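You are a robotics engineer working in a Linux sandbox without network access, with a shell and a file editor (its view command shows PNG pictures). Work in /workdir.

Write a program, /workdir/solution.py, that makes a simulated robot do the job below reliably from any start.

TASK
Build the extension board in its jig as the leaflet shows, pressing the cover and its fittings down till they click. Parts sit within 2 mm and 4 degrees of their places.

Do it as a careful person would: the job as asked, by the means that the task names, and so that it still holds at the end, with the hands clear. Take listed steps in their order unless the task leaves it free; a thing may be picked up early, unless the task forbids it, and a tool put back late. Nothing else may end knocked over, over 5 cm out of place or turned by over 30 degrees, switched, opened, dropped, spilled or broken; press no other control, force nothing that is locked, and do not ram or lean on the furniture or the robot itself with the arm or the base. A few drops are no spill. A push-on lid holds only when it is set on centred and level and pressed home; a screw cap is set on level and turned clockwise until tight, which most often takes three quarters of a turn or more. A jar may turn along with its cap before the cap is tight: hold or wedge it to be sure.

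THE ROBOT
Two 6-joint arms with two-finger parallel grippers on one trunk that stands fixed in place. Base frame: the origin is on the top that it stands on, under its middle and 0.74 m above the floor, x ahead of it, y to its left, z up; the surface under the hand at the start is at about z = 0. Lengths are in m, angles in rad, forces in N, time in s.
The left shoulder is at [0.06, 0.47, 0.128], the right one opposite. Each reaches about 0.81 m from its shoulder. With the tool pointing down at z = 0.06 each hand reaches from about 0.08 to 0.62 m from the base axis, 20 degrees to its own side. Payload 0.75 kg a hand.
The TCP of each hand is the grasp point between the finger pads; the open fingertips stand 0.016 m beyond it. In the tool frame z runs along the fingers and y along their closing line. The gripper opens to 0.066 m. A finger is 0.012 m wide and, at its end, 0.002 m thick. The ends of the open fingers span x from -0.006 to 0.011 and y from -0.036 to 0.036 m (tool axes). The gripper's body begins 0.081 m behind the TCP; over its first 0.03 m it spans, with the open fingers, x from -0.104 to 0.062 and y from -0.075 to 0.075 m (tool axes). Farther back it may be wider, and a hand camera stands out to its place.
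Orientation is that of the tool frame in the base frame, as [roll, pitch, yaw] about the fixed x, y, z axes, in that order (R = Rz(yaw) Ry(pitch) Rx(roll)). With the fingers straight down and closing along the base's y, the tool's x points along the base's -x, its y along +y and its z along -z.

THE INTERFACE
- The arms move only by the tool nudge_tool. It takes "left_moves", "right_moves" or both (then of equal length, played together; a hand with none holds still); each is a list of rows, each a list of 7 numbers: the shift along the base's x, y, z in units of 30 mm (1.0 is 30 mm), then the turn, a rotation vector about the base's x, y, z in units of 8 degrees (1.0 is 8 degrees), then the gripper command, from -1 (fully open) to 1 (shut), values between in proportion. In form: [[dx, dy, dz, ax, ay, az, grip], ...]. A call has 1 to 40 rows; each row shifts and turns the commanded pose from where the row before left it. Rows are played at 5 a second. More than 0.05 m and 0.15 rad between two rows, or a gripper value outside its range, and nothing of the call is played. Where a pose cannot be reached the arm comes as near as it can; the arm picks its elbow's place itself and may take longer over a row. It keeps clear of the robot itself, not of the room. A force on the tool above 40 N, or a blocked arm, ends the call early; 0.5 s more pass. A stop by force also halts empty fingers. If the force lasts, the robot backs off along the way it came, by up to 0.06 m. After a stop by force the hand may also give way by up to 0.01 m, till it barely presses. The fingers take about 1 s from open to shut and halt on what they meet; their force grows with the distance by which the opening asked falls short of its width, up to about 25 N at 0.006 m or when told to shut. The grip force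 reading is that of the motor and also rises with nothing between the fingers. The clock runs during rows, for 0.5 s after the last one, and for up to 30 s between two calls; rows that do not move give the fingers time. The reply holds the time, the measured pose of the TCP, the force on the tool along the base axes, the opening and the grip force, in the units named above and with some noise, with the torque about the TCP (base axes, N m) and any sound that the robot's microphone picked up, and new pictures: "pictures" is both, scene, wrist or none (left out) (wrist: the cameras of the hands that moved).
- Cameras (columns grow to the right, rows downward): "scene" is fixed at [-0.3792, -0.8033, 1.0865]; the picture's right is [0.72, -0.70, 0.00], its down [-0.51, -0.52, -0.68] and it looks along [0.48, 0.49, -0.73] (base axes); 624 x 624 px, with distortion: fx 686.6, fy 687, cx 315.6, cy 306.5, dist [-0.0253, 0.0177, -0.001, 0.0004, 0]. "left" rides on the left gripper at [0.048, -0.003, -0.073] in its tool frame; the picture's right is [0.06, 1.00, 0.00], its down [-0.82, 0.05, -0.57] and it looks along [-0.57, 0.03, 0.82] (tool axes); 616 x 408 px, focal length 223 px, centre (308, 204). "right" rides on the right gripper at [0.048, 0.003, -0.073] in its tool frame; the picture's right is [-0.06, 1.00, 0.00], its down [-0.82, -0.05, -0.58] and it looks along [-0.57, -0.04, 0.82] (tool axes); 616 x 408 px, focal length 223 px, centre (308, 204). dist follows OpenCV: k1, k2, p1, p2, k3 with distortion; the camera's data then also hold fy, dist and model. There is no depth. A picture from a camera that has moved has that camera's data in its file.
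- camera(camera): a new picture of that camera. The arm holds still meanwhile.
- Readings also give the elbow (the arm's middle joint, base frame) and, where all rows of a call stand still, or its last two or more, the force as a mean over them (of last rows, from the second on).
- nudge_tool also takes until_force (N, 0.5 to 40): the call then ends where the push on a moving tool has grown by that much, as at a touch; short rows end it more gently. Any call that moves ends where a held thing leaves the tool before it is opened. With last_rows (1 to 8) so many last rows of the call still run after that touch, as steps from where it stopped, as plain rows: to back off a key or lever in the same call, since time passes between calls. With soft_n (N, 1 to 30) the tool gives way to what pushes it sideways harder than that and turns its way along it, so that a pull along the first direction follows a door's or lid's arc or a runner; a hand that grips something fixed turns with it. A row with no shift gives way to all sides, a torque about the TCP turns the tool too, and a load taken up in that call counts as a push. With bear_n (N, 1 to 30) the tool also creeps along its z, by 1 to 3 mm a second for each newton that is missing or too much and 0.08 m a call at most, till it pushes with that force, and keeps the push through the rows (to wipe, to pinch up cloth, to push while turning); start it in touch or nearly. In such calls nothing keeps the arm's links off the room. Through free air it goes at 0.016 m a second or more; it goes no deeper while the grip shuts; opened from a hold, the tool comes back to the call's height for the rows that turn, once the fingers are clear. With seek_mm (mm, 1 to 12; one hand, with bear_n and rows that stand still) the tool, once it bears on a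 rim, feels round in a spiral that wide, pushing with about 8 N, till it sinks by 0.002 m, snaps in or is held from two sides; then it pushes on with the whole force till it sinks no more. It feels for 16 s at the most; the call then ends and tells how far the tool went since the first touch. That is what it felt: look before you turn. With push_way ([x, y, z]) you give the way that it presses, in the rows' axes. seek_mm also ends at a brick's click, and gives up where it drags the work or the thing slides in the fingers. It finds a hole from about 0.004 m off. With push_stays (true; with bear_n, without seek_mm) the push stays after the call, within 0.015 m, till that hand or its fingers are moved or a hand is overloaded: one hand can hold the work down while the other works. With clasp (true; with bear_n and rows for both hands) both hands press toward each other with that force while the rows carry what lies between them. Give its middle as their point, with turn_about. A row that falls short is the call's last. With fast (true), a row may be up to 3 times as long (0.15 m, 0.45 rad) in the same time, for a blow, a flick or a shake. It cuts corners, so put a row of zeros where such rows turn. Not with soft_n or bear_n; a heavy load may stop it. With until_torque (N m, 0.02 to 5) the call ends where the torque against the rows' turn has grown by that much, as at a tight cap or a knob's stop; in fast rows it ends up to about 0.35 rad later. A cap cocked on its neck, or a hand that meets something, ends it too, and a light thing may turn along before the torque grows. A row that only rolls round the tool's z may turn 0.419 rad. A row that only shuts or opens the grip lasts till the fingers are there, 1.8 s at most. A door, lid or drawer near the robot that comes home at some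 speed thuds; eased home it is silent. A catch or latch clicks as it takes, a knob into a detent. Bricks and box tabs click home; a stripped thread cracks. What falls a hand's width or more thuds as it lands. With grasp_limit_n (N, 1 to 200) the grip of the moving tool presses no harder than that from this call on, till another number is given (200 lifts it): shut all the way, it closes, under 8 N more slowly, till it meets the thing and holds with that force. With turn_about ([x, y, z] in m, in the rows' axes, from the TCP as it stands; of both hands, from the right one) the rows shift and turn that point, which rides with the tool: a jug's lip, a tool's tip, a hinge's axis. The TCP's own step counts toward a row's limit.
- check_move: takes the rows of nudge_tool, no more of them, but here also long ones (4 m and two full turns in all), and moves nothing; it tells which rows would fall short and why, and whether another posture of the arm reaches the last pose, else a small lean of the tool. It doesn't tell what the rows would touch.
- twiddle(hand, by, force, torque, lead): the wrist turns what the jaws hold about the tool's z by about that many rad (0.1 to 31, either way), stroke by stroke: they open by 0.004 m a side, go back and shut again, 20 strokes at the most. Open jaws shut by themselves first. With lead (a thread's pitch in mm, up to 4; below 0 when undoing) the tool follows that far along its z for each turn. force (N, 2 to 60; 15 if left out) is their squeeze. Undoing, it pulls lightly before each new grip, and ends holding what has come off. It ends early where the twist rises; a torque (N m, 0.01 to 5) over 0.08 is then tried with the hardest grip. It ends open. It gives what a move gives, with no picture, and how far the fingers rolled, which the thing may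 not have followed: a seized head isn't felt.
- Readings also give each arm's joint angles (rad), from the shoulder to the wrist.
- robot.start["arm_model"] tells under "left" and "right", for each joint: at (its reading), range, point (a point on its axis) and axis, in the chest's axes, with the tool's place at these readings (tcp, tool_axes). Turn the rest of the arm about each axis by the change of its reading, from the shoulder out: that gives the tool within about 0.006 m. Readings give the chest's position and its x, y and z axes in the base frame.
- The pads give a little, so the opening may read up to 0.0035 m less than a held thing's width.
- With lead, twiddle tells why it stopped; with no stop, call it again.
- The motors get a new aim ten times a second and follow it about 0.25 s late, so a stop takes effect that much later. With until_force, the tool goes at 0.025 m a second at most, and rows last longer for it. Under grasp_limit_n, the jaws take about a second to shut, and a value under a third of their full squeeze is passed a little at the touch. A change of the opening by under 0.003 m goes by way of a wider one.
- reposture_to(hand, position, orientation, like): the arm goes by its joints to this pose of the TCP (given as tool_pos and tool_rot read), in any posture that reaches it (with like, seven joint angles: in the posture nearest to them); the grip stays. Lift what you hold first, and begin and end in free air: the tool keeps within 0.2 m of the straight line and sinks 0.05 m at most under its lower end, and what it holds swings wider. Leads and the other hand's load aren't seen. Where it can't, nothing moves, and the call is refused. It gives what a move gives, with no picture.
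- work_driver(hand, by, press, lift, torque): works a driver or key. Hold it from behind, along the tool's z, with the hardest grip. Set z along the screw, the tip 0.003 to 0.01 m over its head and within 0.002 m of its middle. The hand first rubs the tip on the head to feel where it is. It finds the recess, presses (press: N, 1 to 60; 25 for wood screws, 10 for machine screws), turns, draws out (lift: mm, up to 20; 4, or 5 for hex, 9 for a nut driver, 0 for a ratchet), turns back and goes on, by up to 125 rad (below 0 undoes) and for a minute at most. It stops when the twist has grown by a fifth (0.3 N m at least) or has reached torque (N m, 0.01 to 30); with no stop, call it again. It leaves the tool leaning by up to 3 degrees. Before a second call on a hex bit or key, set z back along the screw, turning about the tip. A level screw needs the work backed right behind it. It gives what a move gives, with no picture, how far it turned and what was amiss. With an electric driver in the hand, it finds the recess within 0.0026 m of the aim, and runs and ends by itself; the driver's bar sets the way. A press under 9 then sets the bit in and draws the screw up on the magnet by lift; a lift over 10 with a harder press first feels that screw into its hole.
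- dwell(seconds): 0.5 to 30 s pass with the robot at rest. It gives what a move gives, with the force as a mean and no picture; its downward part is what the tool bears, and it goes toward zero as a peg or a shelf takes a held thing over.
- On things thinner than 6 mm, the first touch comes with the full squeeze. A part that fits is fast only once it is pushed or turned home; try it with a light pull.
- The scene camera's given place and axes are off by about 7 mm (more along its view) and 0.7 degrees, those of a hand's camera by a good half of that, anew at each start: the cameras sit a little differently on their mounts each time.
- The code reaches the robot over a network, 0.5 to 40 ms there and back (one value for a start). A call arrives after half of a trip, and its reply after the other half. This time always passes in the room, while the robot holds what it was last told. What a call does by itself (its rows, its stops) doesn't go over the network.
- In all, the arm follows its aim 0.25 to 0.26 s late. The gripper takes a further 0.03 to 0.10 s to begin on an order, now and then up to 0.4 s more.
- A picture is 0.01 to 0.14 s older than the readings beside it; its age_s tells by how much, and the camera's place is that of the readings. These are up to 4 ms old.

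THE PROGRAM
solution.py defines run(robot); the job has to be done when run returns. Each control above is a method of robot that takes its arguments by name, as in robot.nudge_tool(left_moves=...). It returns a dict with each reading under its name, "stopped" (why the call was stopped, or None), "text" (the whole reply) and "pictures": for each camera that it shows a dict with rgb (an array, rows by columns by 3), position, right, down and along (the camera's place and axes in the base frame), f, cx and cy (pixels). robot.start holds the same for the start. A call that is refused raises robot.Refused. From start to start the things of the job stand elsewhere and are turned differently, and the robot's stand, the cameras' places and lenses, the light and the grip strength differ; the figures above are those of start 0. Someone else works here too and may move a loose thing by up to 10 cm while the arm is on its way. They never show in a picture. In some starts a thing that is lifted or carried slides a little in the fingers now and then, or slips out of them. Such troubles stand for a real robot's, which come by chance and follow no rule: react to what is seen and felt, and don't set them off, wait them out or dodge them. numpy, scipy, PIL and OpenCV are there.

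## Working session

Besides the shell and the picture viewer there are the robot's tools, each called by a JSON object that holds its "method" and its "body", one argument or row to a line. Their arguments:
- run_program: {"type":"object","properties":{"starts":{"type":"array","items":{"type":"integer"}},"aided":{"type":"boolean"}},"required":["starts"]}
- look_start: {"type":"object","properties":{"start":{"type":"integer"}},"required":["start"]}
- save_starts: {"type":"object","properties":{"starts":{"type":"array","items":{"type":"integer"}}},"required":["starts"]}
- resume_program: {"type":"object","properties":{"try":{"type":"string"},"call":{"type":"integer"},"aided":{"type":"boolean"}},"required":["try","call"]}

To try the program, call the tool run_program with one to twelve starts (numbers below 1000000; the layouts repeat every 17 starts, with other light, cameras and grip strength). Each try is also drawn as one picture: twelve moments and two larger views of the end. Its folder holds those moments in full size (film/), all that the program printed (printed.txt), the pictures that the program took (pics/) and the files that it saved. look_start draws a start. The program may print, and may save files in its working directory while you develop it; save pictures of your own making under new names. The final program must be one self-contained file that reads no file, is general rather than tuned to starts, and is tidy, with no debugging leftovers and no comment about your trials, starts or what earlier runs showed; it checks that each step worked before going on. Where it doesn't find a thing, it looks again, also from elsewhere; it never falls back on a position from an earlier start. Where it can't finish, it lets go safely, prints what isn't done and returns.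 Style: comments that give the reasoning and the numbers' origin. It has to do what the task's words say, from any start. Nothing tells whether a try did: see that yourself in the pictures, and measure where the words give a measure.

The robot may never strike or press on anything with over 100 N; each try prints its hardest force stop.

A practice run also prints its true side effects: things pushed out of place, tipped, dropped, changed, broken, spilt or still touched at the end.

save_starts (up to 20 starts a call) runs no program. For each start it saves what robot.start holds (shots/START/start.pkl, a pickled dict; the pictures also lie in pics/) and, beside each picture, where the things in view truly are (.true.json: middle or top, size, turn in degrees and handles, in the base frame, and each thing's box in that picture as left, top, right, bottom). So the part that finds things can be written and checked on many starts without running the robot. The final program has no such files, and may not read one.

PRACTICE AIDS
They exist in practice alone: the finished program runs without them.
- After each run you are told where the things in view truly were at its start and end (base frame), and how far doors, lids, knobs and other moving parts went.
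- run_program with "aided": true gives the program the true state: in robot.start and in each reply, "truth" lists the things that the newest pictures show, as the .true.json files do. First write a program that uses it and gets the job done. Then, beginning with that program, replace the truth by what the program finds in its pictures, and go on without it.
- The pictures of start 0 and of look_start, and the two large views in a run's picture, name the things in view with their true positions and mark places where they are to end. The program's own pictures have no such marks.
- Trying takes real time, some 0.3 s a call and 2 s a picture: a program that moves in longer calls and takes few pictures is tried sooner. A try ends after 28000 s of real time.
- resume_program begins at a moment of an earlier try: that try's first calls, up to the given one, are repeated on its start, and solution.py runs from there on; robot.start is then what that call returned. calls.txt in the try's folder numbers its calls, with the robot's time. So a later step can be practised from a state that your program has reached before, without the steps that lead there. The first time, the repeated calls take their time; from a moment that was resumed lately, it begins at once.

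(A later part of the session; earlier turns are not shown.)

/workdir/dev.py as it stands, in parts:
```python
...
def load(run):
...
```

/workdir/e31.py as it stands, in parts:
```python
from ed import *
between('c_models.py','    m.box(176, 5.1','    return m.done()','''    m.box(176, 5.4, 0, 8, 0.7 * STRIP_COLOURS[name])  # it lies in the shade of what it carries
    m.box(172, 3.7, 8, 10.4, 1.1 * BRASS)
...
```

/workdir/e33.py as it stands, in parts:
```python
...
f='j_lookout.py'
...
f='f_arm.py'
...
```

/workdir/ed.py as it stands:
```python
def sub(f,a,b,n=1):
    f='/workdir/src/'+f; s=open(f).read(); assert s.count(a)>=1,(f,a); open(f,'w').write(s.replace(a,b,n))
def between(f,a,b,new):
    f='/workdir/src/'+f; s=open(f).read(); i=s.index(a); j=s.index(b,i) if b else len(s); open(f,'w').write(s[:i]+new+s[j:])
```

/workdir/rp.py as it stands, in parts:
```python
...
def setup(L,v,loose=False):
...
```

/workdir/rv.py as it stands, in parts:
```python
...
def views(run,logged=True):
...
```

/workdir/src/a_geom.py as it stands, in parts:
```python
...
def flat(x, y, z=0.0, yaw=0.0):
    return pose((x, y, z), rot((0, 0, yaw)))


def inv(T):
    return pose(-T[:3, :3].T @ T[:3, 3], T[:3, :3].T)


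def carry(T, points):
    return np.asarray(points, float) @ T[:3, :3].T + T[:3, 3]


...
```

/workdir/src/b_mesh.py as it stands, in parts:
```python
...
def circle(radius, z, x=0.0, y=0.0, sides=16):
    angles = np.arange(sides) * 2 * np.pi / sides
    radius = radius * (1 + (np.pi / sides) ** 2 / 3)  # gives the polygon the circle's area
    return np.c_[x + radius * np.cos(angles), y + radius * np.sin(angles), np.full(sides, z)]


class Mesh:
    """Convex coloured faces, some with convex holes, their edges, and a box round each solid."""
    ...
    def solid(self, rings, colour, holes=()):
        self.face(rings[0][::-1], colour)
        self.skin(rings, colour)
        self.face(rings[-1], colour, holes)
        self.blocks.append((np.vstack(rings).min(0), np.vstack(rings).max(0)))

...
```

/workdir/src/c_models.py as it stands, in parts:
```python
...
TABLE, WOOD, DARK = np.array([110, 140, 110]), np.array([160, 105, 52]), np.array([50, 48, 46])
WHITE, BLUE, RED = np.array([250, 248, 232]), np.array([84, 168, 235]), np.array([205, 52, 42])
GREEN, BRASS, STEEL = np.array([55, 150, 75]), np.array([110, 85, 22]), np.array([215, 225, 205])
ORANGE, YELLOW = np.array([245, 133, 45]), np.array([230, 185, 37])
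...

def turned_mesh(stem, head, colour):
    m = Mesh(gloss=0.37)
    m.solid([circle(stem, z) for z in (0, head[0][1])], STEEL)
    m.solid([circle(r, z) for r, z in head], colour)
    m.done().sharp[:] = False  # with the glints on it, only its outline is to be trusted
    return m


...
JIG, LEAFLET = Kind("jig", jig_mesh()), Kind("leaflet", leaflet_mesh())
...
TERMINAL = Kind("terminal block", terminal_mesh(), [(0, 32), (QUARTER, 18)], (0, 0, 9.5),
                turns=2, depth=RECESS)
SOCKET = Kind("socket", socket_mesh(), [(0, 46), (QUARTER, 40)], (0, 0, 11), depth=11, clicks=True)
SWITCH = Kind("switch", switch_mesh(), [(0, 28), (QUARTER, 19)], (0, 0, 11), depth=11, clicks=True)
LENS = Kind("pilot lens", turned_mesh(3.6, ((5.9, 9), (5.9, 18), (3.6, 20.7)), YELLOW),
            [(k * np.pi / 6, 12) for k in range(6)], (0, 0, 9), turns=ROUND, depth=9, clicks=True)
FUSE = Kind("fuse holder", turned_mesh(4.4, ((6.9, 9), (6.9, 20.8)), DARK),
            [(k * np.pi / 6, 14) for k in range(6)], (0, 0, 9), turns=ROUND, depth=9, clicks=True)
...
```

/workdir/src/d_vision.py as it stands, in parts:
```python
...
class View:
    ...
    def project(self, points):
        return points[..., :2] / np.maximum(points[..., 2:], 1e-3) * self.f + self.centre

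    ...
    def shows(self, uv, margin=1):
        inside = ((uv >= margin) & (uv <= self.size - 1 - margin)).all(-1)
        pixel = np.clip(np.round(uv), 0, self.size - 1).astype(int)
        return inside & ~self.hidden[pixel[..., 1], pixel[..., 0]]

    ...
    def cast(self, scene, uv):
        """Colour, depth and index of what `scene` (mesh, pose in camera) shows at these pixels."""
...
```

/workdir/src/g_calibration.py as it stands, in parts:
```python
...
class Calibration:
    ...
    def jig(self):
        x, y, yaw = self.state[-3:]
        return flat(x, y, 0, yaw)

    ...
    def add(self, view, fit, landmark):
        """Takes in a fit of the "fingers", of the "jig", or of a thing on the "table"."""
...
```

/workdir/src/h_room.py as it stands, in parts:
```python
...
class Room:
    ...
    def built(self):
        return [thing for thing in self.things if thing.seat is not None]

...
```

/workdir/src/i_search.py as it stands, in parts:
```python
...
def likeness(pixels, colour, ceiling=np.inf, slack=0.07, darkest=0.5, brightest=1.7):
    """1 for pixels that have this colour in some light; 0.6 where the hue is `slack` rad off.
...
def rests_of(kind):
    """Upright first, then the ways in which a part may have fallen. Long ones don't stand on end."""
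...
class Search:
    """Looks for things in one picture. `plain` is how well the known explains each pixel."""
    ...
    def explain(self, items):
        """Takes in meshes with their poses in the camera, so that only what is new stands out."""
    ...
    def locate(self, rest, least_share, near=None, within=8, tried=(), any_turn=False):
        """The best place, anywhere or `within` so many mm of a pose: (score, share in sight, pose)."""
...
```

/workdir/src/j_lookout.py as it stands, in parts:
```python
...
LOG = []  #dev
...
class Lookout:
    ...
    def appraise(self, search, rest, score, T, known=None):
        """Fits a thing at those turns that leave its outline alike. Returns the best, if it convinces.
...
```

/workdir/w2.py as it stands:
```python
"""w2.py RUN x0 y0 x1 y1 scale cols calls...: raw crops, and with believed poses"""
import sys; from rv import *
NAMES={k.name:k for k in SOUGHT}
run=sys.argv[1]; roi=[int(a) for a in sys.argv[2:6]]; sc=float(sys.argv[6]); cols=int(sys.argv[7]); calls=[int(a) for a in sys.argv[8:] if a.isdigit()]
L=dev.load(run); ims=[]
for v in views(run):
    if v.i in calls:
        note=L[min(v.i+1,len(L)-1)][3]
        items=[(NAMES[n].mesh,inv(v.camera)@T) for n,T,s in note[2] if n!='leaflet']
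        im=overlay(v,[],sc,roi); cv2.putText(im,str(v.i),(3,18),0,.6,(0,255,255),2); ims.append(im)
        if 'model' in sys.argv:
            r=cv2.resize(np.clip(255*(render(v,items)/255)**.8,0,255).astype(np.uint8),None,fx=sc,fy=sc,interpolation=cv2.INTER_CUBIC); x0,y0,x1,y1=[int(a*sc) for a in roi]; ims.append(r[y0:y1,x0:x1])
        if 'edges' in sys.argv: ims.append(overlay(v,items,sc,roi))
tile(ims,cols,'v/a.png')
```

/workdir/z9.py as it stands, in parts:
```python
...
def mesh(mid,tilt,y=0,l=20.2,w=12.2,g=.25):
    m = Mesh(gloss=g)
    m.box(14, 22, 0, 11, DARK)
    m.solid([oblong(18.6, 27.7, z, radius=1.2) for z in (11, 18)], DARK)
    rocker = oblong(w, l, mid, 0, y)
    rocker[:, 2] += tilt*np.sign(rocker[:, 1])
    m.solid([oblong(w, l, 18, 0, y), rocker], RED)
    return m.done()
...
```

```bash
cd /workdir && export OMP_NUM_THREADS=1 && cat rv.py | head -40; cat rp.py; python w2.py 033_start75 208 40 408 200 2 4 391 394 402 403 model
```

```text
"""Views of a logged run, with the calibration that the run had (or none)."""
from vis import *
from h_room import *
from lay import truth,shot_truth,KIND
class R: pass
def arms_of(L):
    r=R(); r.start=L[0][2]; return [Arm(r,h) for h in('left','right')]
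def views(run,logged=True):
    L=dev.load(run); arms=arms_of(L)
    for i,(n,k,r,note) in enumerate(L):
        for j,a in enumerate(arms):
            if a.hand in (r.get('pictures') or {}):
                a.read(r)
                if logged and i+1<len(L) and L[i+1][3]: a.offsets,a.mount,_,a.stand=(*L[i+1][3][3][j],np.eye(4))[:4]
                v=a.view(); v.i,v.note,v.reply=i,note,r; yield v
"""rp.py OUT RUN...: fresh discovery in every free-handed view, labelled by the truth"""
import sys,pickle; from rv import *
import j_lookout as J
from j_lookout import *
NAMES={k.name:k for k in SOUGHT}
def setup(L,v,loose=False):
    note=L[min(v.i+1,len(L)-1)][3]; room=Room(); arms=[v.arm,v.arm]; lo=Lookout(arms,room)
    lo.calibrate=lambda *a:None; lo.register=lambda v:None; lo.put_down=lambda t:setattr(t,'T',v.camera@t.sighting[2]); lo.calibration.covariance=np.diag(np.r_[np.tile(np.r_[[.002]*6,.5,.5,.5,[.002]*3,.3,.001,.001],2),.5,.5,.002]**2)
    for n,T,seat in note[2]:
        k=NAMES[n]
        if seat is not None or not k.grips or loose:
            t=Thing(rests_of(k)[0],T); t.seat=seat; t.distance=50; room.things.append(t)
            if k is JIG: lo.jig=t; lo.tied=True
    return lo
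def one(L,v,rows,run):
    lo=setup(L,v)
    if not lo.tied: return
    got=[]; J.trace=lambda *e:got.append(e); LOG.clear()
    s=lo.observe(v); tr=[(k,T) for k,T in truth(v.reply.get('truth') or []) if k.grips]
    for e in got:
        if e[0] in('fit','reject') and NAMES[e[1]].grips:
            k=NAMES[e[1]]; true=any(kk is k and np.linalg.norm((T[:3,3]-e[7])[:2])<16 for kk,T in tr)
            rows.append((run,v.i,e[0],e[1],true,*e[3:7],np.linalg.norm(e[7]-v.camera[:3,3]),e[7]))
    for k,T in tr:
        if any(t.kind is k and np.linalg.norm((t.T-T)[:2,3])<16 for t in lo.room.things) or T[2,3]>8: continue
        rest=rests_of(k)[0]; pl=rest.place(T)[None]; sh=s.pixels(rest,pl)[1].mean(); c=command(v.camera,pl,rest.radius)[0]
        if sh>(.9 if k.radius<60 else .7) and c>.5: rows.append((run,v.i,'missed',k.name,True,sh,c,0,0,np.linalg.norm(T[:3,3]-v.camera[:3,3]),T[:3,3]))
if __name__=='__main__':
    rows=[]
    for run in sys.argv[2:]:
        L=dev.load(run); n=0
        for v in views(run):
            if v.note and v.note[1] in('explore','hover','close','side','recover','jig') and v.reply.get('truth') and v.i>12 and n<45: n+=1; one(L,v,rows,run)
    pickle.dump(rows,open(sys.argv[1],'wb'))
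```

View /workdir/v/a.png

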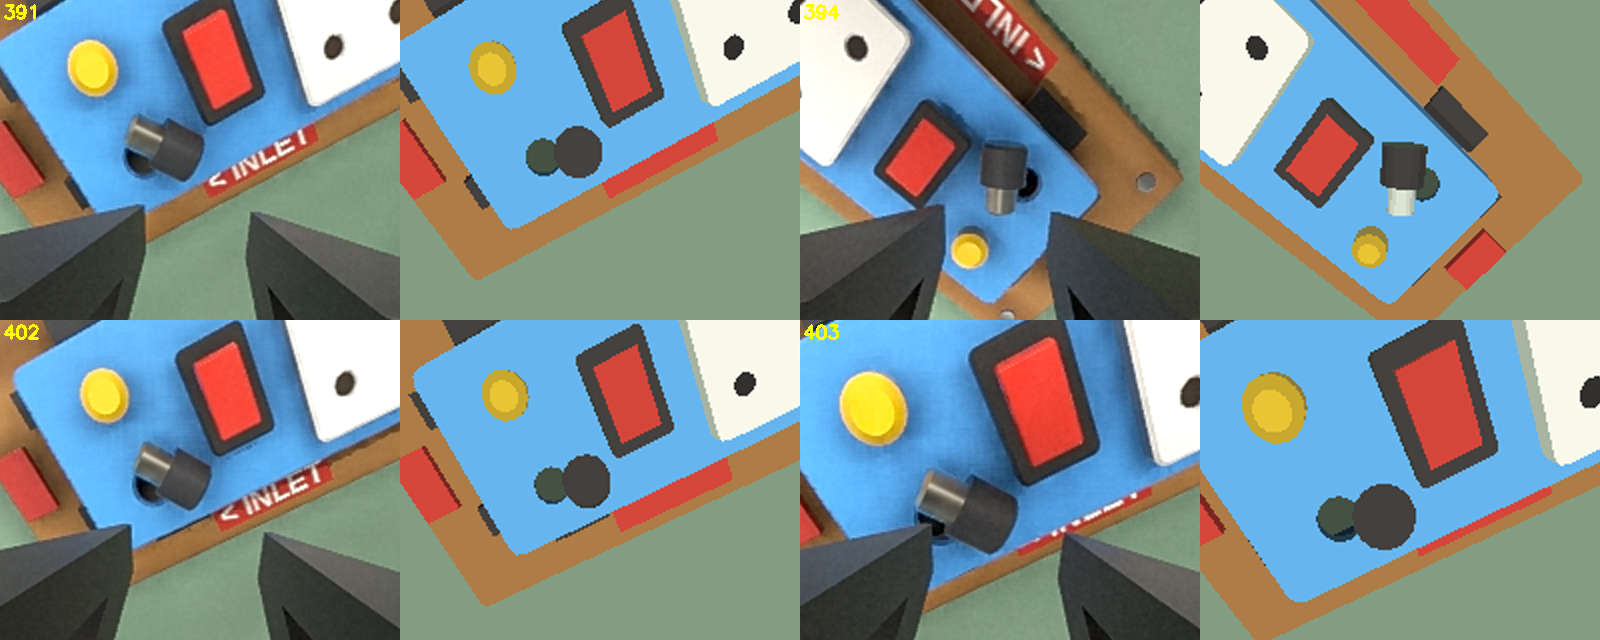

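```bash
cd /workdir && cat lay.py vis.py | head -60; cat src/d_vision.py
```

```text
import sys,json; sys.path.insert(0,'/workdir/src')
sys.path.insert(0,"/workdir"); from d_vision import *
KIND={'white lower shell':SHELL,'red contact strip':STRIPS['red'],'green contact strip':STRIPS['green'],'black contact strip':STRIPS['black'],'terminal block':TERMINAL,'blue cover':COVER,'socket insert':SOCKET,'switch module':SWITCH,'fuse holder':FUSE,'pilot lens':LENS,'strip stand':STAND,'small parts stand':BLOCK,'leaflet':LEAFLET}
def truth(things):
    out=[]
    for t in things:
        if t['name'] not in KIND: continue
        k=KIND[t['name']]; T=flat(t['centre'][0]*1000,t['centre'][1]*1000,t['foot_top_z'][0]*1000,t['yaw']*DEG)
        if k is SHELL: T=T@flat(1.5,0)
        if k is LEAFLET: T=T@flat(0,-96.5)
        out.append((k,T))
        if k is BLOCK: out.append((JIG,flat(T[0,3]-105,T[1,3]-370,0,-90*DEG)))
    return out
def shot_truth(s):
    out={}
    for c in('scene','left','right'):
        for t in json.load(open(f'/workdir/shots/{s}/pics/000_{c}.true.json'))['things']: out[t['name'],tuple(t['centre'])]=t
    return truth(out.values())
def plan(items,k=0.3,W=(-150,800),H=(-750,750)):
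    im=np.full((int((W[1]-W[0])*k),int((H[1]-H[0])*k),3),(110,140,110),np.uint8)
    px=lambda p:np.round(np.c_[(H[1]-p[:,1])*k,(W[1]-p[:,0])*k]).astype(np.int32)
    for c,r in(((60,470),105),((60,-470),105),((0,0),50)): cv2.circle(im,tuple(px(np.array([c]))[0].tolist()),int(r*k),(40,40,40),-1)
    for kind,T in sorted(items,key=lambda i:i[1][2,3]+(i[0].top if i[0] is not LEAFLET else 0)):
        for f,c,n in sorted(zip(kind.mesh.faces,kind.mesh.colours,kind.mesh.normals),key=lambda a:a[0][0][:,2].mean()):
            if n[2]>.3: cv2.fillConvexPoly(im,px(carry(T,f[0])),c[::-1].tolist())
    return im
if __name__=='__main__':
    ims=[]
    for s in range(17):
        im=plan(shot_truth(s),.27); cv2.putText(im,str(s),(3,18),0,.6,(0,0,0),2); ims.append(cv2.copyMakeBorder(im,1,1,1,1,0))
    while len(ims)%4: ims.append(ims[0]*0)
    cv2.imwrite('v/a.png',np.vstack([np.hstack(ims[i:i+4]) for i in range(0,len(ims),4)]))
import sys; sys.path.insert(0,'/workdir/src')
sys.path.insert(0,"/workdir"); from d_vision import *
import dev
np.set_printoptions(precision=2,suppress=True,linewidth=200)
def campose(p): 
    R=np.array([p['right'],p['down'],p['along']]).T
    return pose(np.array(p['position'])*1000,Rotation.from_matrix(R).as_matrix())
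def overlay(view,items,scale=2,roi=None,fits=()):
    im=cv2.resize(np.clip(255*(view.rgb/255)**0.8,0,255).astype(np.uint8)[...,::-1],None,fx=scale,fy=scale,interpolation=cv2.INTER_CUBIC)
    for f in fits:
        if not f.count: continue
        e=f.edges; mv,_=e.offsets(f.T); miss,w=e.nearest(mv,0.6)
        for uv,ww in zip(view.project(carry(f.T,e.X)),w):
            cv2.circle(im,tuple(np.round(((uv+.5)*scale-.5)*16).astype(int)),16,(0,255,255) if ww>0.1 else (255,0,255),-1,cv2.LINE_AA,4)
    for m,T in items:
        X,uv,n,_,_=view.edge_points(m,T,1.5)
        if not len(X): continue
        d=np.maximum(view.cast(items,uv+.1*n)[1],view.cast(items,uv-.1*n)[1])
        for p in uv[d>carry(T,X)[:,2]-.3]:
            cv2.circle(im,tuple(np.round(((p+.5)*scale-.5)*16).astype(int)),8,(255,255,0),-1,cv2.LINE_AA,4)
    if roi is not None:
        x0,y0,x1,y1=[int(a*scale) for a in roi]; im=im[max(y0,0):y1,max(x0,0):x1]
    return im
def render(view,scene):
    uv=np.stack(np.meshgrid(np.arange(view.size[0]),np.arange(view.size[1])),-1).reshape(-1,2).astype(float)
    return view.cast(scene,uv)[0].reshape(view.size[1],view.size[0],3)[...,::-1].astype(np.uint8)
def tile(ims,cols,out):
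    H=max(i.shape[0] for i in ims); W=max(i.shape[1] for i in ims)
from c_models import *
#<
# ---------------------------------------------------------------------------------------------
# Fitting meshes to a picture. Across every visible edge of a mesh, the colour profile that the
# meshes predict is slid over the picture's; the pose that explains most matches is then sought.
# ---------------------------------------------------------------------------------------------

STEP = 0.5   # px between the points of a profile
HALF = 7     # points on each side of an edge that a predicted profile has


def slopes(profiles):
    """Colour slopes along profiles. Shadows change only brightness, so its slope counts less."""
    slope = np.diff(profiles, axis=1)
    hue = ndimage.gaussian_filter1d(profiles[:, 1:] + profiles[:, :-1], 2 / STEP, 1, mode="nearest") + 4
    hue /= np.linalg.norm(hue, axis=2, keepdims=True)
    brightening = (slope * hue).sum(2, keepdims=True)
    return slope - brightening * hue + 0.5 * brightening / np.sqrt(3)


class View:
    """One picture of a hand camera. `camera` is its best known pose in the base frame."""

    def __init__(self, picture, camera):
        self.rgb = np.asarray(picture["rgb"], np.float32)[..., :3]
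        # Exposure and colour cast differ between pictures; the green table serves as a grey card.
        sample = self.rgb[::4, ::4].reshape(-1, 3)
        green = sample[(sample[:, 1] > 1.1 * sample[:, ::2].max(1)) & (sample[:, 1] > 45)]
        gain = np.float32(TABLE / np.median(green, axis=0) if len(green) > 150 else np.ones(3))
        self.rgb, self.ceiling = np.minimum(self.rgb, 250) * gain, np.float32(250) * gain  # brighter is burnt out
        self.f = picture["f"]
        self.centre = np.array([picture["cx"], picture["cy"]]) - 0.5  # pixel middles are whole
        self.size = np.array(self.rgb.shape[1::-1])
        self.camera = camera
        self.hidden = np.zeros(self.rgb.shape[:2], bool)
        self.toplight = 0.5  # share of the light on level faces that upright ones do not get

    @staticmethod
    def from_above(pitch):
        """An empty view from 100 m up, which is as good as a plan with `pitch` mm to the pixel."""
        return View(dict(rgb=np.zeros((1, 1, 3)), f=1e5 / pitch, cx=0.5, cy=0.5), pose((0, 0, 1e5), np.diag([-1, 1, -1])))

    def project(self, points):
        return points[..., :2] / np.maximum(points[..., 2:], 1e-3) * self.f + self.centre

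    def rays(self, uv):
        uv = np.asarray(uv, float)
        return np.concatenate([(uv - self.centre) / self.f, np.ones(uv.shape[:-1] + (1,))], -1)

    def ground(self, uv, z):
        """Where the rays through these pixels meet the level plane at height z."""
        rays = self.rays(uv) @ self.camera[:3, :3].T
        reach = (z - self.camera[2, 3]) / np.minimum(rays[..., 2:], -1e-3)
        return self.camera[:3, 3] + rays * reach

    def shows(self, uv, margin=1):
        inside = ((uv >= margin) & (uv <= self.size - 1 - margin)).all(-1)
        pixel = np.clip(np.round(uv), 0, self.size - 1).astype(int)
        return inside & ~self.hidden[pixel[..., 1], pixel[..., 0]]

    def sample(self, uv):
        uv = uv.astype(np.float32)
        return cv2.remap(np.asarray(self.rgb, np.float32), uv[..., 0], uv[..., 1], cv2.INTER_CUBIC,
                         borderMode=cv2.BORDER_REPLICATE)

    def cast(self, scene, uv):
        """Colour, depth and index of what `scene` (mesh, pose in camera) shows at these pixels."""
        order = np.argsort(uv[:, 0])
        u, v = uv[order].T
        rays = self.rays(uv[order])
        colour = np.tile(np.array(TABLE, float), (len(u), 1))
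        depth, owner = np.full(len(u), np.inf), np.full(len(u), -1)
        for index, (mesh, T) in enumerate(scene):
            corners = carry(T, mesh.corners)
            normals = mesh.normals @ T[:3, :3].T
            offsets = (normals * carry(T, mesh.anchors)).sum(1)
            pixels = self.project(corners)
            low = np.minimum.reduceat(pixels, mesh.starts)
            high = np.maximum.reduceat(pixels, mesh.starts)
            first, last = np.searchsorted(u, low[:, 0]), np.searchsorted(u, high[:, 0])
            wanted = ((offsets < 0) & (last > first) & (high[:, 1] > v.min()) & (low[:, 1] < v.max())
                      & (np.maximum.reduceat(corners[:, 2], mesh.starts) > 1))
            if not wanted.any():
                continue
            walls = np.cross(corners, carry(T, mesh.successors))
            up = np.clip(normals @ self.camera[2, :3, None], -0.3, 1)
            shaded = np.hypot(mesh.colours * (0.5 + self.toplight * up), mesh.gloss * TABLE * np.clip(1 - 2 * up, 0, 1))
            for f in np.flatnonzero(wanted):
                rows = v[first[f]:last[f]]
                hit = first[f] + np.flatnonzero((rows >= low[f, 1]) & (rows <= high[f, 1]))
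                for k, span in enumerate(mesh.spans[f]):
                    if len(hit):
                        hit = hit[((rays[hit] @ walls[span].T).max(1) <= 0) == (k == 0)]
                if len(hit):
                    along = offsets[f] / (rays[hit] @ normals[f])
                    nearer = along < depth[hit]
                    hit = hit[nearer]
                    depth[hit], owner[hit] = along[nearer], index
                    colour[hit] = shaded[f]
        back = np.argsort(order)
        return colour[back], depth[back], owner[back]

    def edge_points(self, mesh, T, spacing):
        """Points on the outline and creases of a mesh, with the edge's normal in the picture."""
        eye = inv(T)[:3, 3]
        facing = ((eye - mesh.anchors) * mesh.normals).sum(1) > 0
        seen = facing[mesh.sides].sum(1)
        edges = mesh.edges[(seen == 1) | ((seen == 2) & mesh.sharp)]
        a, b = mesh.corners[edges], mesh.successors[edges]
        # Steps of at most 0.5 mm are thinned to the wanted spacing, which is in pixels.
        counts = np.ceil(np.linalg.norm(b - a, axis=1) / 0.5).astype(int)
        which = np.repeat(np.arange(len(edges)), counts)
        share = (np.arange(len(which)) - (np.cumsum(counts) - counts)[which] + 0.5) / counts[which]
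        points = a[which] + (b - a)[which] * share[:, None]
        in_camera = carry(T, points)
        uv = self.project(in_camera)
        tangent = self.project(carry(T, points + ((b - a) / counts[:, None])[which])) - uv
        length = np.linalg.norm(tangent, axis=1) * ((in_camera[:, 2] > 15) & self.shows(uv, 3))
        keep = np.flatnonzero(np.diff(np.floor(np.cumsum(length) / spacing), prepend=0))
        normal = tangent[keep, ::-1] * [-1, 1] / length[keep, None]
        return points[keep], uv[keep], normal, edges[which[keep]], share[keep]


class Edges:
    """The visible edge points of one body, each with its match score at every offset."""

    def __init__(self, view, body, T, others, reach, spacing, most=450):
        self.view = view
        scene = [(mesh, T @ place) for mesh, place in body] + others
        found = [view.edge_points(mesh, T @ place, spacing) for mesh, place in body]
        X = np.vstack([carry(place, f[0]) for (_, place), f in zip(body, found)])
        uv, normal, self.edge, self.share = (np.concatenate([f[k] for f in found]) for k in (1, 2, 3, 4))
        self.piece = np.repeat(np.arange(len(body)), [len(f[0]) for f in found])
        keep = np.arange(len(X))
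        if len(X):
            beside = uv[:, None] + normal[:, None] * np.array([-0.1, 0.1])[:, None]
            colour, depth, _ = view.cast(scene, beside.reshape(-1, 2))
            keep = np.flatnonzero((depth.reshape(-1, 2).max(1) > carry(T, X)[:, 2] - 0.3)
                                  & (np.abs(colour[::2] - colour[1::2]).max(1) > 14)
                                  & view.shows(uv + 2.5 * normal) & view.shows(uv - 2.5 * normal))
        self.visible = len(keep)
        if len(keep) > most:
            keep = keep[np.linspace(0, len(keep) - 1, most).astype(int)]
        self.X, self.uv, self.normal = X[keep], uv[keep], normal[keep]
        self.edge, self.share, self.piece = self.edge[keep], self.share[keep], self.piece[keep]
        self.count = len(keep)
        # Parallel edges share their errors, so many of their points count as only twenty. This also
        # keeps the few edges across a long part from being outvoted by those along it.
        self.vote = 1 / (1 + ((self.normal @ self.normal.T) ** 12).sum(1) / 20)
        if self.count:
            self._match(scene, int(reach / STEP))

    def _match(self, scene, reach):
        view, uv, normal = self.view, self.uv[:, None], self.normal[:, None]

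        def line(half):
            return uv + normal * ((np.arange(-half, half) + 0.5) * STEP)[:, None]

        predicted = view.cast(scene, line(HALF).reshape(-1, 2))[0].reshape(self.count, -1, 3)
        window = np.hanning(2 * HALF + 1)[1:-1, None] ** 0.5
        predicted = slopes(np.minimum(ndimage.gaussian_filter1d(predicted, 1 / STEP, 1, mode="nearest"), view.ceiling))
        predicted *= window
        expected = np.linalg.norm(predicted, axis=(1, 2)) + 1e-6
        points, tangent = line(HALF + reach), normal[..., ::-1] * [-1, 1]
        actual = slopes(sum(view.sample(points + k * tangent) for k in (-0.8, 0, 0.8)) / 3)
        actual *= view.shows(points)[:, 1:, None]
        slides = np.lib.stride_tricks.sliding_window_view(actual, 2 * HALF - 1, axis=1)
        match = np.einsum("nsct,ntc->ns", slides, predicted * window / expected[:, None, None])
        energy = np.einsum("nsct,nsct,t->ns", slides, slides, window[:, 0] ** 2)
        # Correlation, damped where the picture's edge is far weaker than predicted or than noise.
        floor = (0.15 * expected[:, None]) ** 2 + 2.0 ** 2
        self.score = np.maximum(match / np.sqrt(energy + floor), 0) ** 2
        left, mid, right = match[:, :-2], match[:, 1:-1], match[:, 2:]
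        peak = (mid > left) & (mid >= right)
        shift = 0.5 * (left - right) / np.minimum(left - 2 * mid + right, -1e-6)
        self.reach = reach
        self.peak_at = (np.arange(1 - reach, reach) + np.where(peak, shift, 0)) * STEP
        self.peak_score = np.where(peak, self.score[:, 1:-1], 0)

    def offsets(self, T):
        """How far the points have moved across their edges at pose T, and its derivative."""
        points = carry(T, self.X)
        moved = ((self.view.project(points) - self.uv) * self.normal).sum(1)
        pull = np.c_[self.normal, -(self.normal * points[:, :2]).sum(1) / points[:, 2]]
        pull = (pull * self.view.f / points[:, 2:]) @ T[:3, :3]
        return moved, np.c_[pull, np.cross(self.X, pull)]

    def nearest(self, moved, width):
        """For each point the best peak within about `width` px: its distance and its weight."""
        miss = self.peak_at - moved[:, None]
        weight = self.peak_score ** 2 * np.exp(-0.5 * (miss / width) ** 2)
        best = weight.argmax(1), np.arange(self.count)
        return miss[best[::-1]], weight[best[::-1]]


class Fit:
    """A body's pose in the camera, what the picture says about it, and how well it matches."""

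    def __init__(self, T):
        self.T, self.quality, self.count, self.surprise = T, 0.0, 0, 0.0
        self.information, self.gradient, self.doubt = np.zeros((6, 6)), np.zeros(6), None


def settle(edges, T, expected, stiffness, widths):
    """Robust Gauss-Newton steps from T, held to the expected pose by its uncertainty."""
    fit = Fit(T)
    for width in widths:
        moved, J = edges.offsets(fit.T)
        miss, weight = edges.nearest(moved, width)
        weight = weight * edges.vote / 0.25 ** 2  # a clear edge is found to a quarter of a pixel
        fit.information, gradient = J.T @ (J * weight[:, None]), J.T @ (weight * miss)
        step = np.linalg.solve(fit.information + stiffness,
                               gradient - stiffness @ to_twist(inv(expected) @ fit.T))
        fit.T, fit.gradient = fit.T @ from_twist(step), gradient - fit.information @ step
    fit.quality = np.average(np.sqrt(edges.nearest(edges.offsets(fit.T)[0], 0.6)[1]), weights=edges.vote)
    fit.count, fit.doubt = edges.visible, np.linalg.inv(fit.information + stiffness)
    fit.edges = edges  #dev
    off = to_twist(inv(expected) @ fit.T)
    fit.surprise = off @ stiffness @ off
    return fit


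def fit_body(view, body, expected, doubt, others=(), spacing=2.5, rounds=2):
    """Fits `body` (meshes with their places) near the `expected` pose in the camera's frame.

    `doubt` is the covariance of that pose as a twist in the body's frame, and `others` are meshes
    with poses in the camera's frame that hide the body or show behind it.
    """
    others, stiffness, fit = list(others), np.linalg.inv(doubt), Fit(expected)
    root = np.linalg.cholesky((doubt + doubt.T) / 2)
    middle = np.mean([carry(place, (m.low + m.high) / 2) for m, place in body], 0)
    blur = np.sqrt(np.linalg.eigvalsh(doubt[:3, :3])[-1]) * view.f / np.linalg.norm(carry(expected, middle))
    edges = Edges(view, body, expected, others, np.clip(3 * blur + 3, 5, 30), spacing, 250)
    if edges.count < 8:
        return fit
    # Many poses are tried on the score curves at once, in ever smaller clouds round the best.
    J = edges.offsets(expected)[1] @ root
    random, best = np.random.default_rng(0), np.zeros((1, 6))
    scale = max(np.sqrt((J ** 2).sum(1).mean()), 0.5)
    for size in (1.3, 0.5, 0.2, 0.08):
        if size < 1 and size * scale < 0.4:
            break
        tried = np.vstack([best, best[np.arange(900) % len(best)] + size * random.normal(size=(900, 6))])
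        slack = int(np.clip(0.5 * size * scale / STEP, 1, 7))
        curves = ndimage.gaussian_filter1d(ndimage.maximum_filter1d(edges.score, slack, 1), slack / 2, 1)
        at = np.round(tried @ J.T / STEP).astype(int) + edges.reach
        curves = np.pad(curves, ((0, 0), (1, 1)))
        merit = curves[np.arange(edges.count), np.clip(at + 1, 0, 2 * edges.reach + 2)] @ edges.vote / edges.vote.sum()
        best = tried[np.argsort(0.003 * (tried ** 2).sum(1) - merit)[:12]]
    fit = max((settle(edges, expected @ from_twist(root @ guess), expected, stiffness, (2, 1.5, 1, 0.7))
               for guess in best[:3]), key=lambda f: f.quality - 0.003 * f.surprise)
    for _ in range(rounds):
        edges = Edges(view, body, fit.T, others, 4, spacing)
        if edges.count < 8:
            return Fit(expected)
        fit = settle(edges, fit.T, expected, stiffness, (1.5, 1, 0.7, 0.5, 0.5))
    return fit
```

```bash
cd /workdir && export OMP_NUM_THREADS=1 && cat > z25.py <<'EOF'
"""z25.py OUT part: all rests tried at the true place of the target, labelled by the true tilt"""
import sys,pickle,glob,os; from rp import *
import j_lookout as J
SMALL=(LENS,FUSE,SWITCH,TERMINAL,SOCKET)
def cases(run):
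    L=dev.load(run); rng=np.random.default_rng(1)
    for v in views(run):
        if not(v.note and v.note[1] in('hover','close','side','recover','hunt') and v.reply.get('truth')): continue
        k=NAMES.get(v.note[0])
        if k not in SMALL: continue
        lo=setup(L,v,loose=True)
        if not lo.tied: continue
        best=None
        for t in v.reply['truth']:
            if KIND.get(t['name']) is not k: continue
            c=1000*np.array(t['centre'])
            if any(b.kind is k and np.linalg.norm((b.T[:3,3]-c)[:2])<8 for b in lo.room.built()): continue
            p=carry(inv(v.camera),c); uv=v.project(p)
            if p[2]>0 and v.shows(uv[None],15)[0] and np.linalg.norm(p)<260 and (best is None or np.linalg.norm(p)<best[0]): best=np.linalg.norm(p),c,t,uv
        if not best: continue
        if best[2]['tilt']<20 and rng.random()>(0.3 if k in(LENS,FUSE) else .12): continue
        v.reply=None; v.arm=None; v.rgb=v.rgb.astype(np.float16)
        yield run,v,k.name,best,L[min(v.i+1,len(L)-1)][3]
if __name__=='__main__':
    out=[]
    for d in sorted(glob.glob('runs/02[6-9]*')+glob.glob('runs/03[013]*')):
        if os.path.exists(d+'/log.pkl'):
            for run,v,name,best,note in cases(os.path.basename(d)):
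                L=None; out.append((run,v.i,name,best))
    pickle.dump(out,open('restcases.pkl','wb'))
    import collections
    print(collections.Counter((c[2],int(round(c[3][2]['tilt']/90))) for c in out))
EOF
time python z25.py
```

```text
Counter({('fuse holder', 0): 63, ('socket', 0): 60, ('pilot lens', 1): 55, ('pilot lens', 2): 54, ('fuse holder', 1): 41, ('socket', 2): 40, ('pilot lens', 0): 25, ('terminal block', 1): 21, ('terminal block', 0): 12, ('terminal block', 2): 10, ('switch', 1): 4})
real	0m56.444s
user	0m54.367s
sys	0m1.700s
```

```bash
cd /workdir && export OMP_NUM_THREADS=1 && cat > z26.py <<'EOF'
"""z26.py OUT part: all rests tried at the true place of the target, labelled by the true tilt"""
import sys,pickle,itertools; from rp import *
import j_lookout as J
C=pickle.load(open('restcases.pkl','rb')); part=int(sys.argv[2]); out=[]
runs=sorted({c[0] for c in C})[part::2]
def cover(s,kind,seen):
    v=s.view; uv=v.project(carry(seen,kind.mesh.corners)); lo=np.maximum(uv.min(0).astype(int),0); hi=np.minimum(uv.max(0).astype(int)+1,v.size)
    g=np.stack(np.meshgrid(np.arange(lo[0],hi[0]),np.arange(lo[1],hi[1])),-1).reshape(-1,2)
    if not len(g): return 0,0,0
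    col,_,own=v.cast([(kind.mesh,seen)]+s.scene,g.astype(float)); m=(own==0)&~s.blind[g[:,1],g[:,0]]; u,w=g[m].T
    return m.sum(),(1-s.plain[w,u]).sum(),likeness(v.rgb[w,u],col[m],v.ceiling,.1).sum()
for run in runs:
    L=dev.load(run); mine={c[1]:c for c in C if c[0]==run}
    for v in views(run):
        if v.i not in mine: continue
        _,_,name,(dist,c,t,uv)=mine[v.i]; k=NAMES[name]; lo=setup(L,v,loose=True); lo.fallen.add(k)
        lo.room.things=[x for x in lo.room.things if not(x.kind is k and x.seat is None and np.linalg.norm((x.T[:3,3]-c)[:2])<35)]
        lo.board=lo.jig.T
        s=Search(v,lo.room); 
        for grp in ([x for x in lo.room.things if x.kind is JIG or x.seat is not None],*[[x] for x in lo.room.things if x.kind not in(JIG,LEAFLET) and x.seat is None]):
            s.explain([(x.kind.mesh,inv(v.camera)@x.T) for x in grp])
        finds=[]
        for j,rest in enumerate(rests_of(k)):
            score,share,T=s.locate(rest,.6,flat(c[0],c[1])@rest.T,10,any_turn=True)
            if score>.25:
                LOG.clear(); f=lo.appraise(s,rest,score,T)
                if f: finds.append((j,score,f.fit.quality,f.fit.count,*cover(s,k,f.fit.T),np.degrees(np.arccos((v.camera@f.fit.T)[2,2]))))
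        x,y=uv.astype(int); r=int(16*v.f/dist*(2.2 if k is SOCKET else 1.3))
        crop=cv2.resize(cv2.copyMakeBorder(v.rgb,r,r,r,r,0)[y:y+2*r,x:x+2*r],(100,100),interpolation=cv2.INTER_CUBIC)
        out.append((run,v.i,name,t['tilt'],c,dist,finds,np.clip(crop,0,255).astype(np.uint8)))
pickle.dump(out,open(sys.argv[1]+str(part)+'.pkl','wb'))
EOF
(time python z26.py rr 0 & python z26.py rr 1; wait) 2>&1 | tail -5
cat > z27.py <<'EOF'
import sys,pickle,numpy as np,collections,cv2
R=sum((pickle.load(open(f'{sys.argv[1]}{p}.pkl','rb')) for p in(0,1)),[])
def cls(t): return int(round(t/90))
def ev(w,wc=1,show=False,wl=0,up=.05):
    bad=collections.Counter(); n=collections.Counter(); B=[]
    for run,i,name,tilt,c,dist,F,crop in R:
        key=name[:5],cls(tilt); n[key]+=1
        if not F: bad[key+('none',)]+=1; B.append((run,i,name,tilt,F,crop)); continue
        most=max(f[3] for f in F); cov=[2*f[5]-f[4]+wl*f[6] for f in F]; mc=max(max(cov),1)
        b=max(zip(F,cov),key=lambda e:e[0][1]+e[0][2]+up*(e[0][0]==0)-wc*e[0][2]*(1-np.sqrt(e[0][3]/most))+w*e[1]/mc)[0]
        if cls(b[7])!=cls(tilt): bad[key+(cls(b[7]),)]+=1; B.append((run,i,name,tilt,F,crop))
    print(w,wc,wl,sum(bad.values()),dict(bad)); return B
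if __name__=='__main__':
    for w,wc,wl in((0,1,0),(.3,1,0),(.6,1,0),(1,1,0),(2,1,0),(.6,0,0),(1,0,0),(1,1,1),(1,0,1)): ev(w,wc,wl=wl)
EOF
python z27.py rr
```

```text
real	2m17.229s
user	2m15.073s
sys	0m0.742s
0 1 0 28 {('fuse ', 0, 'none'): 3, ('fuse ', 1, 0): 3, ('termi', 0, 1): 2, ('socke', 2, 'none'): 1, ('termi', 2, 1): 5, ('pilot', 1, 2): 1, ('termi', 1, 2): 1, ('fuse ', 1, 'none'): 8, ('fuse ', 1, 2): 1, ('termi', 0, 'none'): 3}
0.3 1 0 26 {('fuse ', 0, 'none'): 3, ('termi', 0, 1): 2, ('socke', 2, 'none'): 1, ('termi', 2, 1): 5, ('pilot', 1, 2): 1, ('termi', 1, 2): 1, ('fuse ', 1, 'none'): 8, ('fuse ', 1, 0): 1, ('fuse ', 1, 2): 1, ('termi', 0, 'none'): 3}
0.6 1 0 27 {('fuse ', 0, 'none'): 3, ('termi', 0, 1): 2, ('socke', 2, 'none'): 1, ('termi', 2, 1): 6, ('pilot', 1, 2): 2, ('fuse ', 1, 'none'): 8, ('fuse ', 1, 0): 1, ('fuse ', 1, 2): 1, ('termi', 0, 'none'): 3}
1 1 0 29 {('fuse ', 0, 'none'): 3, ('termi', 0, 1): 2, ('pilot', 1, 2): 3, ('socke', 2, 'none'): 1, ('termi', 2, 1): 6, ('termi', 1, 2): 1, ('fuse ', 1, 'none'): 8, ('fuse ', 1, 0): 1, ('fuse ', 1, 2): 1, ('termi', 0, 'none'): 3}
2 1 0 33 {('fuse ', 0, 'none'): 3, ('termi', 0, 1): 2, ('pilot', 1, 2): 4, ('socke', 2, 'none'): 1, ('termi', 2, 1): 8, ('termi', 1, 2): 2, ('fuse ', 1, 'none'): 8, ('fuse ', 1, 0): 1, ('fuse ', 1, 2): 1, ('termi', 0, 'none'): 3}
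0.6 0 0 38 {('fuse ', 0, 'none'): 3, ('termi', 0, 1): 3, ('pilot', 1, 0): 1, ('socke', 2, 'none'): 1, ('socke', 2, 0): 6, ('termi', 2, 1): 6, ('pilot', 1, 2): 1, ('termi', 1, 2): 4, ('fuse ', 1, 'none'): 8, ('fuse ', 1, 0): 1, ('fuse ', 1, 2): 1, ('termi', 0, 'none'): 3}
1 0 0 37 {('fuse ', 0, 'none'): 3, ('termi', 0, 1): 3, ('pilot', 1, 0): 1, ('socke', 2, 'none'): 1, ('socke', 2, 0): 6, ('termi', 2, 1): 6, ('pilot', 1, 2): 1, ('termi', 1, 2): 3, ('fuse ', 1, 'none'): 8, ('fuse ', 1, 0): 1, ('fuse ', 1, 2): 1, ('termi', 0, 'none'): 3}
1 1 1 26 {('fuse ', 0, 'none'): 3, ('termi', 0, 1): 2, ('socke', 2, 'none'): 1, ('termi', 2, 1): 6, ('termi', 1, 2): 1, ('fuse ', 1, 'none'): 8, ('fuse ', 1, 0): 1, ('fuse ', 1, 2): 1, ('termi', 0, 'none'): 3}
1 0 1 30 {('fuse ', 0, 'none'): 3, ('termi', 0, 1): 3, ('socke', 2, 'none'): 1, ('socke', 2, 0): 1, ('termi', 2, 1): 5, ('termi', 1, 2): 4, ('fuse ', 1, 'none'): 8, ('fuse ', 1, 0): 1, ('fuse ', 1, 2): 1, ('termi', 0, 'none'): 3}
```

```bash
cd /workdir && export OMP_NUM_THREADS=1 && cat > z28.py <<'EOF'
from z27 import *
B=ev(0); ims=[]
for n,(run,i,name,tilt,F,crop) in enumerate(B):
    print(n,run,i,name,tilt,[(f[0],*np.round(f[1:3],2).tolist(),f[3],int(2*f[5]-f[4]),int(f[7])) for f in F])
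    im=crop[...,::-1].copy(); cv2.putText(im,str(n),(2,12),0,.45,(0,255,255),1); ims.append(im)
while len(ims)%14: ims.append(ims[0]*0)
for name,c in(('fuse holder',0),('fuse holder',1),('pilot lens',0),('pilot lens',1),('pilot lens',2)):
    S=[r[7][...,::-1] for r in R if r[2]==name and cls(r[3])==c]; ims+=[S[int(j)] for j in np.linspace(0,len(S)-1,14)]
cv2.imwrite('v/a.png',np.vstack([np.hstack(ims[i:i+14]) for i in range(0,len(ims),14)]))
EOF
python z28.py rr
```

```text
0 1 0 28 {('fuse ', 0, 'none'): 3, ('fuse ', 1, 0): 3, ('termi', 0, 1): 2, ('socke', 2, 'none'): 1, ('termi', 2, 1): 5, ('pilot', 1, 2): 1, ('termi', 1, 2): 1, ('fuse ', 1, 'none'): 8, ('fuse ', 1, 2): 1, ('termi', 0, 'none'): 3}
0 027_start30 362 fuse holder 0 []
1 031_start64 457 fuse holder 90 [(0, 0.81, 0.49, 29, 240, 0), (1, 0.69, 0.55, 48, 398, 94)]
2 031_start68 163 terminal block 21 [(0, 0.8, 0.54, 165, 1736, 19), (1, 0.59, 0.36, 117, 1362, 84), (2, 0.81, 0.61, 84, 1781, 177), (3, 0.57, 0.36, 105, 1347, 84), (4, 0.81, 0.64, 149, 1806, 83), (5, 0.81, 0.62, 108, 1805, 96)]
3 031_start70 410 fuse holder 0 []
4 033_start72 375 fuse holder 90 [(0, 0.84, 0.48, 26, 271, 0), (1, 0.72, 0.54, 42, 353, 89)]
5 033_start78 171 socket 180 []
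6 029_start53 357 fuse holder 0 []
7 031_start65 167 terminal block 180 [(1, 0.75, 0.48, 114, 1148, 97), (2, 0.93, 0.61, 96, 1729, 178), (4, 0.93, 0.56, 131, 1719, 91), (5, 0.93, 0.64, 80, 1775, 91)]
8 031_start65 168 terminal block 180 [(0, 0.44, 0.42, 191, 3245, 0), (2, 0.52, 0.75, 115, 3235, 178), (4, 0.53, 0.75, 115, 3227, 89), (5, 0.54, 0.39, 193, 3229, 90)]
9 031_start65 171 terminal block 180 [(1, 0.73, 0.39, 70, 922, 93), (2, 0.92, 0.58, 82, 1469, 178), (3, 0.72, 0.3, 107, 927, 86), (4, 0.92, 0.58, 120, 1472, 91), (5, 0.92, 0.57, 82, 1461, 87)]
10 031_start65 173 terminal block 180 [(2, 0.94, 0.49, 82, 1448, 178), (4, 0.93, 0.5, 83, 1506, 92), (5, 0.93, 0.47, 123, 1525, 86)]
11 031_start65 175 terminal block 180 [(1, 0.73, 0.37, 70, 896, 93), (2, 0.93, 0.58, 81, 1425, 178), (4, 0.93, 0.55, 81, 1375, 87), (5, 0.92, 0.55, 119, 1406, 93)]
12 031_start69 367 pilot lens 90 [(1, 0.65, 0.63, 38, 459, 90), (2, 0.82, 0.4, 47, 518, 159)]
13 033_start73 127 terminal block 90 [(1, 0.75, 0.46, 79, 1681, 87), (2, 0.9, 0.59, 113, 2981, 178), (3, 0.74, 0.46, 79, 1685, 92), (4, 0.9, 0.48, 172, 3016, 90), (5, 0.89, 0.48, 172, 3014, 90)]
14 033_start75 388 fuse holder 90 []
15 033_start75 390 fuse holder 90 [(0, 0.58, 0.47, 36, 213, 13), (1, 0.47, 0.48, 62, 163, 95)]
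16 033_start75 394 fuse holder 90 []
17 033_start75 395 fuse holder 90 []
18 033_start75 403 fuse holder 90 []
19 033_start75 430 fuse holder 83 []
20 033_start75 432 fuse holder 83 []
21 033_start75 434 fuse holder 83 []
22 033_start75 436 fuse holder 83 [(2, 0.4, 0.52, 15, 32, 174)]
23 033_start75 438 fuse holder 83 []
24 033_start79 126 terminal block 25 []
25 033_start79 127 terminal block 25 [(2, 0.57, 0.32, 85, 1144, 157), (4, 0.57, 0.3, 86, 1164, 88), (5, 0.57, 0.33, 119, 1153, 92)]
26 033_start79 131 terminal block 25 []
27 033_start79 133 terminal block 25 []
```

View /workdir/v/a.png

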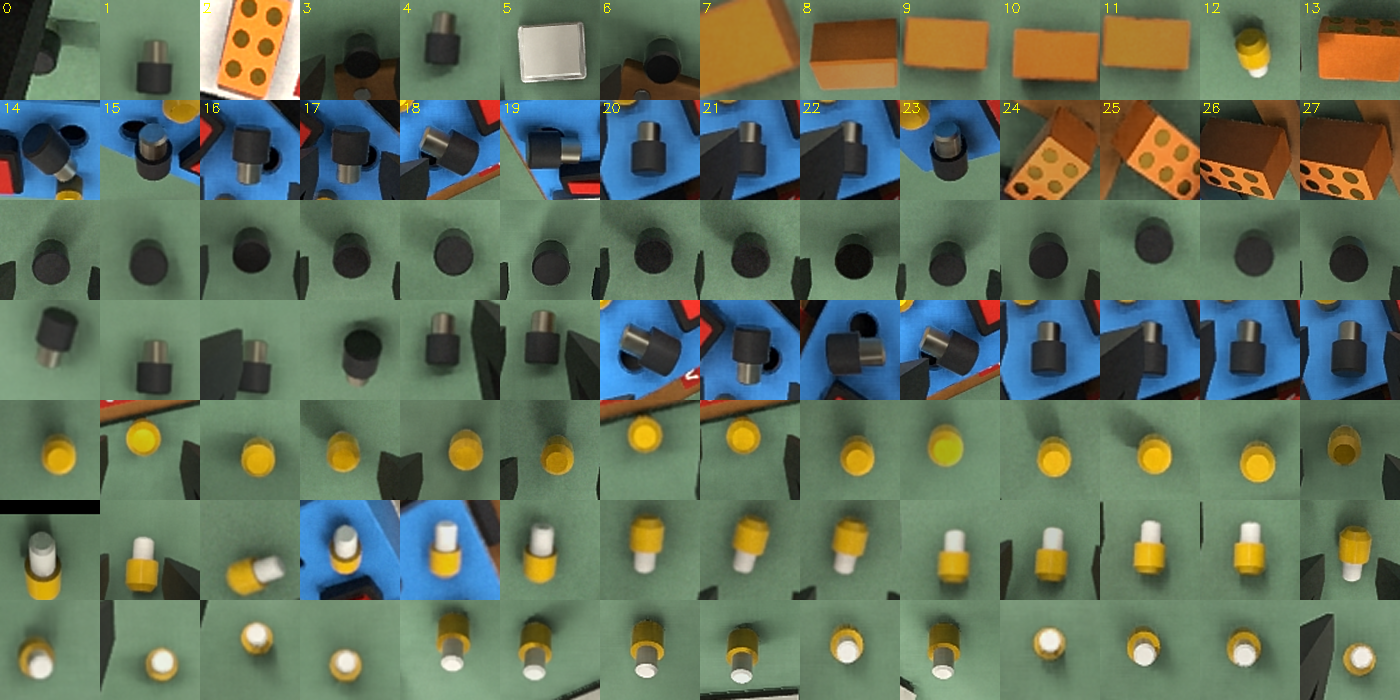

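```bash
cd /workdir && export OMP_NUM_THREADS=1 && cat > e41.py <<'EOF'
from ed import *
sub('c_models.py','np.array([215, 225, 205])','np.array([125, 122, 102])')
sub('c_models.py','''def turned_mesh(stem, head, colour):
    m = Mesh(gloss=0.37)
    m.solid([circle(stem, z) for z in (0, head[0][1])], STEEL)
''','''def turned_mesh(stem, head, stem_colour, colour):
    m = Mesh(gloss=0.37)
    m.solid([circle(stem, z) for z in (0, head[0][1])], stem_colour)
''')
sub('c_models.py','(3.6, 20.7)), YELLOW)','(3.6, 20.7)), 0.9 * WHITE, YELLOW)')
sub('c_models.py','(6.9, 20.8)), DARK)','(6.9, 20.8)), STEEL, DARK)')
EOF
python e41.py; grep -n STEEL src/*.py
sed -i "s/^runs=sorted/if len(sys.argv)>3: C=[c for c in C if c[2][:4] in sys.argv[3:]]\nruns=sorted/" z26.py
(python z26.py rs 0 fuse pilo & python z26.py rs 1 fuse pilo; wait) 2>&1 | tail -5; python z27.py rs; python z28.py rs
```

```text
src/c_models.py:11:GREEN, BRASS, STEEL = np.array([55, 150, 75]), np.array([110, 85, 22]), np.array([125, 122, 102])
src/c_models.py:181:FUSE = Kind("fuse holder", turned_mesh(4.4, ((6.9, 9), (6.9, 20.8)), STEEL, DARK),
0 1 0 9 {('fuse ', 0, 'none'): 3, ('fuse ', 1, 'none'): 5, ('fuse ', 1, 2): 1}
0.3 1 0 10 {('fuse ', 0, 'none'): 3, ('pilot', 1, 2): 1, ('fuse ', 1, 'none'): 5, ('fuse ', 1, 2): 1}
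0.6 1 0 12 {('fuse ', 0, 'none'): 3, ('pilot', 1, 2): 2, ('fuse ', 1, 'none'): 5, ('fuse ', 1, 0): 1, ('fuse ', 1, 2): 1}
1 1 0 12 {('fuse ', 0, 'none'): 3, ('pilot', 1, 2): 2, ('fuse ', 1, 'none'): 5, ('fuse ', 1, 0): 1, ('fuse ', 1, 2): 1}
2 1 0 14 {('fuse ', 0, 'none'): 3, ('pilot', 1, 2): 4, ('fuse ', 1, 'none'): 5, ('fuse ', 1, 0): 1, ('fuse ', 1, 2): 1}
0.6 0 0 11 {('fuse ', 0, 'none'): 3, ('pilot', 1, 0): 1, ('fuse ', 1, 'none'): 5, ('fuse ', 1, 0): 1, ('fuse ', 1, 2): 1}
1 0 0 12 {('fuse ', 0, 'none'): 3, ('pilot', 1, 0): 1, ('pilot', 1, 2): 1, ('fuse ', 1, 'none'): 5, ('fuse ', 1, 0): 1, ('fuse ', 1, 2): 1}
1 1 1 9 {('fuse ', 0, 'none'): 3, ('fuse ', 1, 'none'): 5, ('fuse ', 1, 2): 1}
1 0 1 10 {('fuse ', 0, 'none'): 3, ('fuse ', 1, 'none'): 5, ('fuse ', 1, 0): 1, ('fuse ', 1, 2): 1}
0 1 0 9 {('fuse ', 0, 'none'): 3, ('fuse ', 1, 'none'): 5, ('fuse ', 1, 2): 1}
0 027_start30 362 fuse holder 0 []
1 029_start53 357 fuse holder 0 []
2 031_start70 410 fuse holder 0 []
3 033_start75 388 fuse holder 90 []
4 033_start75 395 fuse holder 90 []
5 033_start75 430 fuse holder 83 []
6 033_start75 434 fuse holder 83 []
7 033_start75 436 fuse holder 83 [(2, 0.57, 0.48, 18, 35, 173)]
8 033_start75 438 fuse holder 83 []
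```

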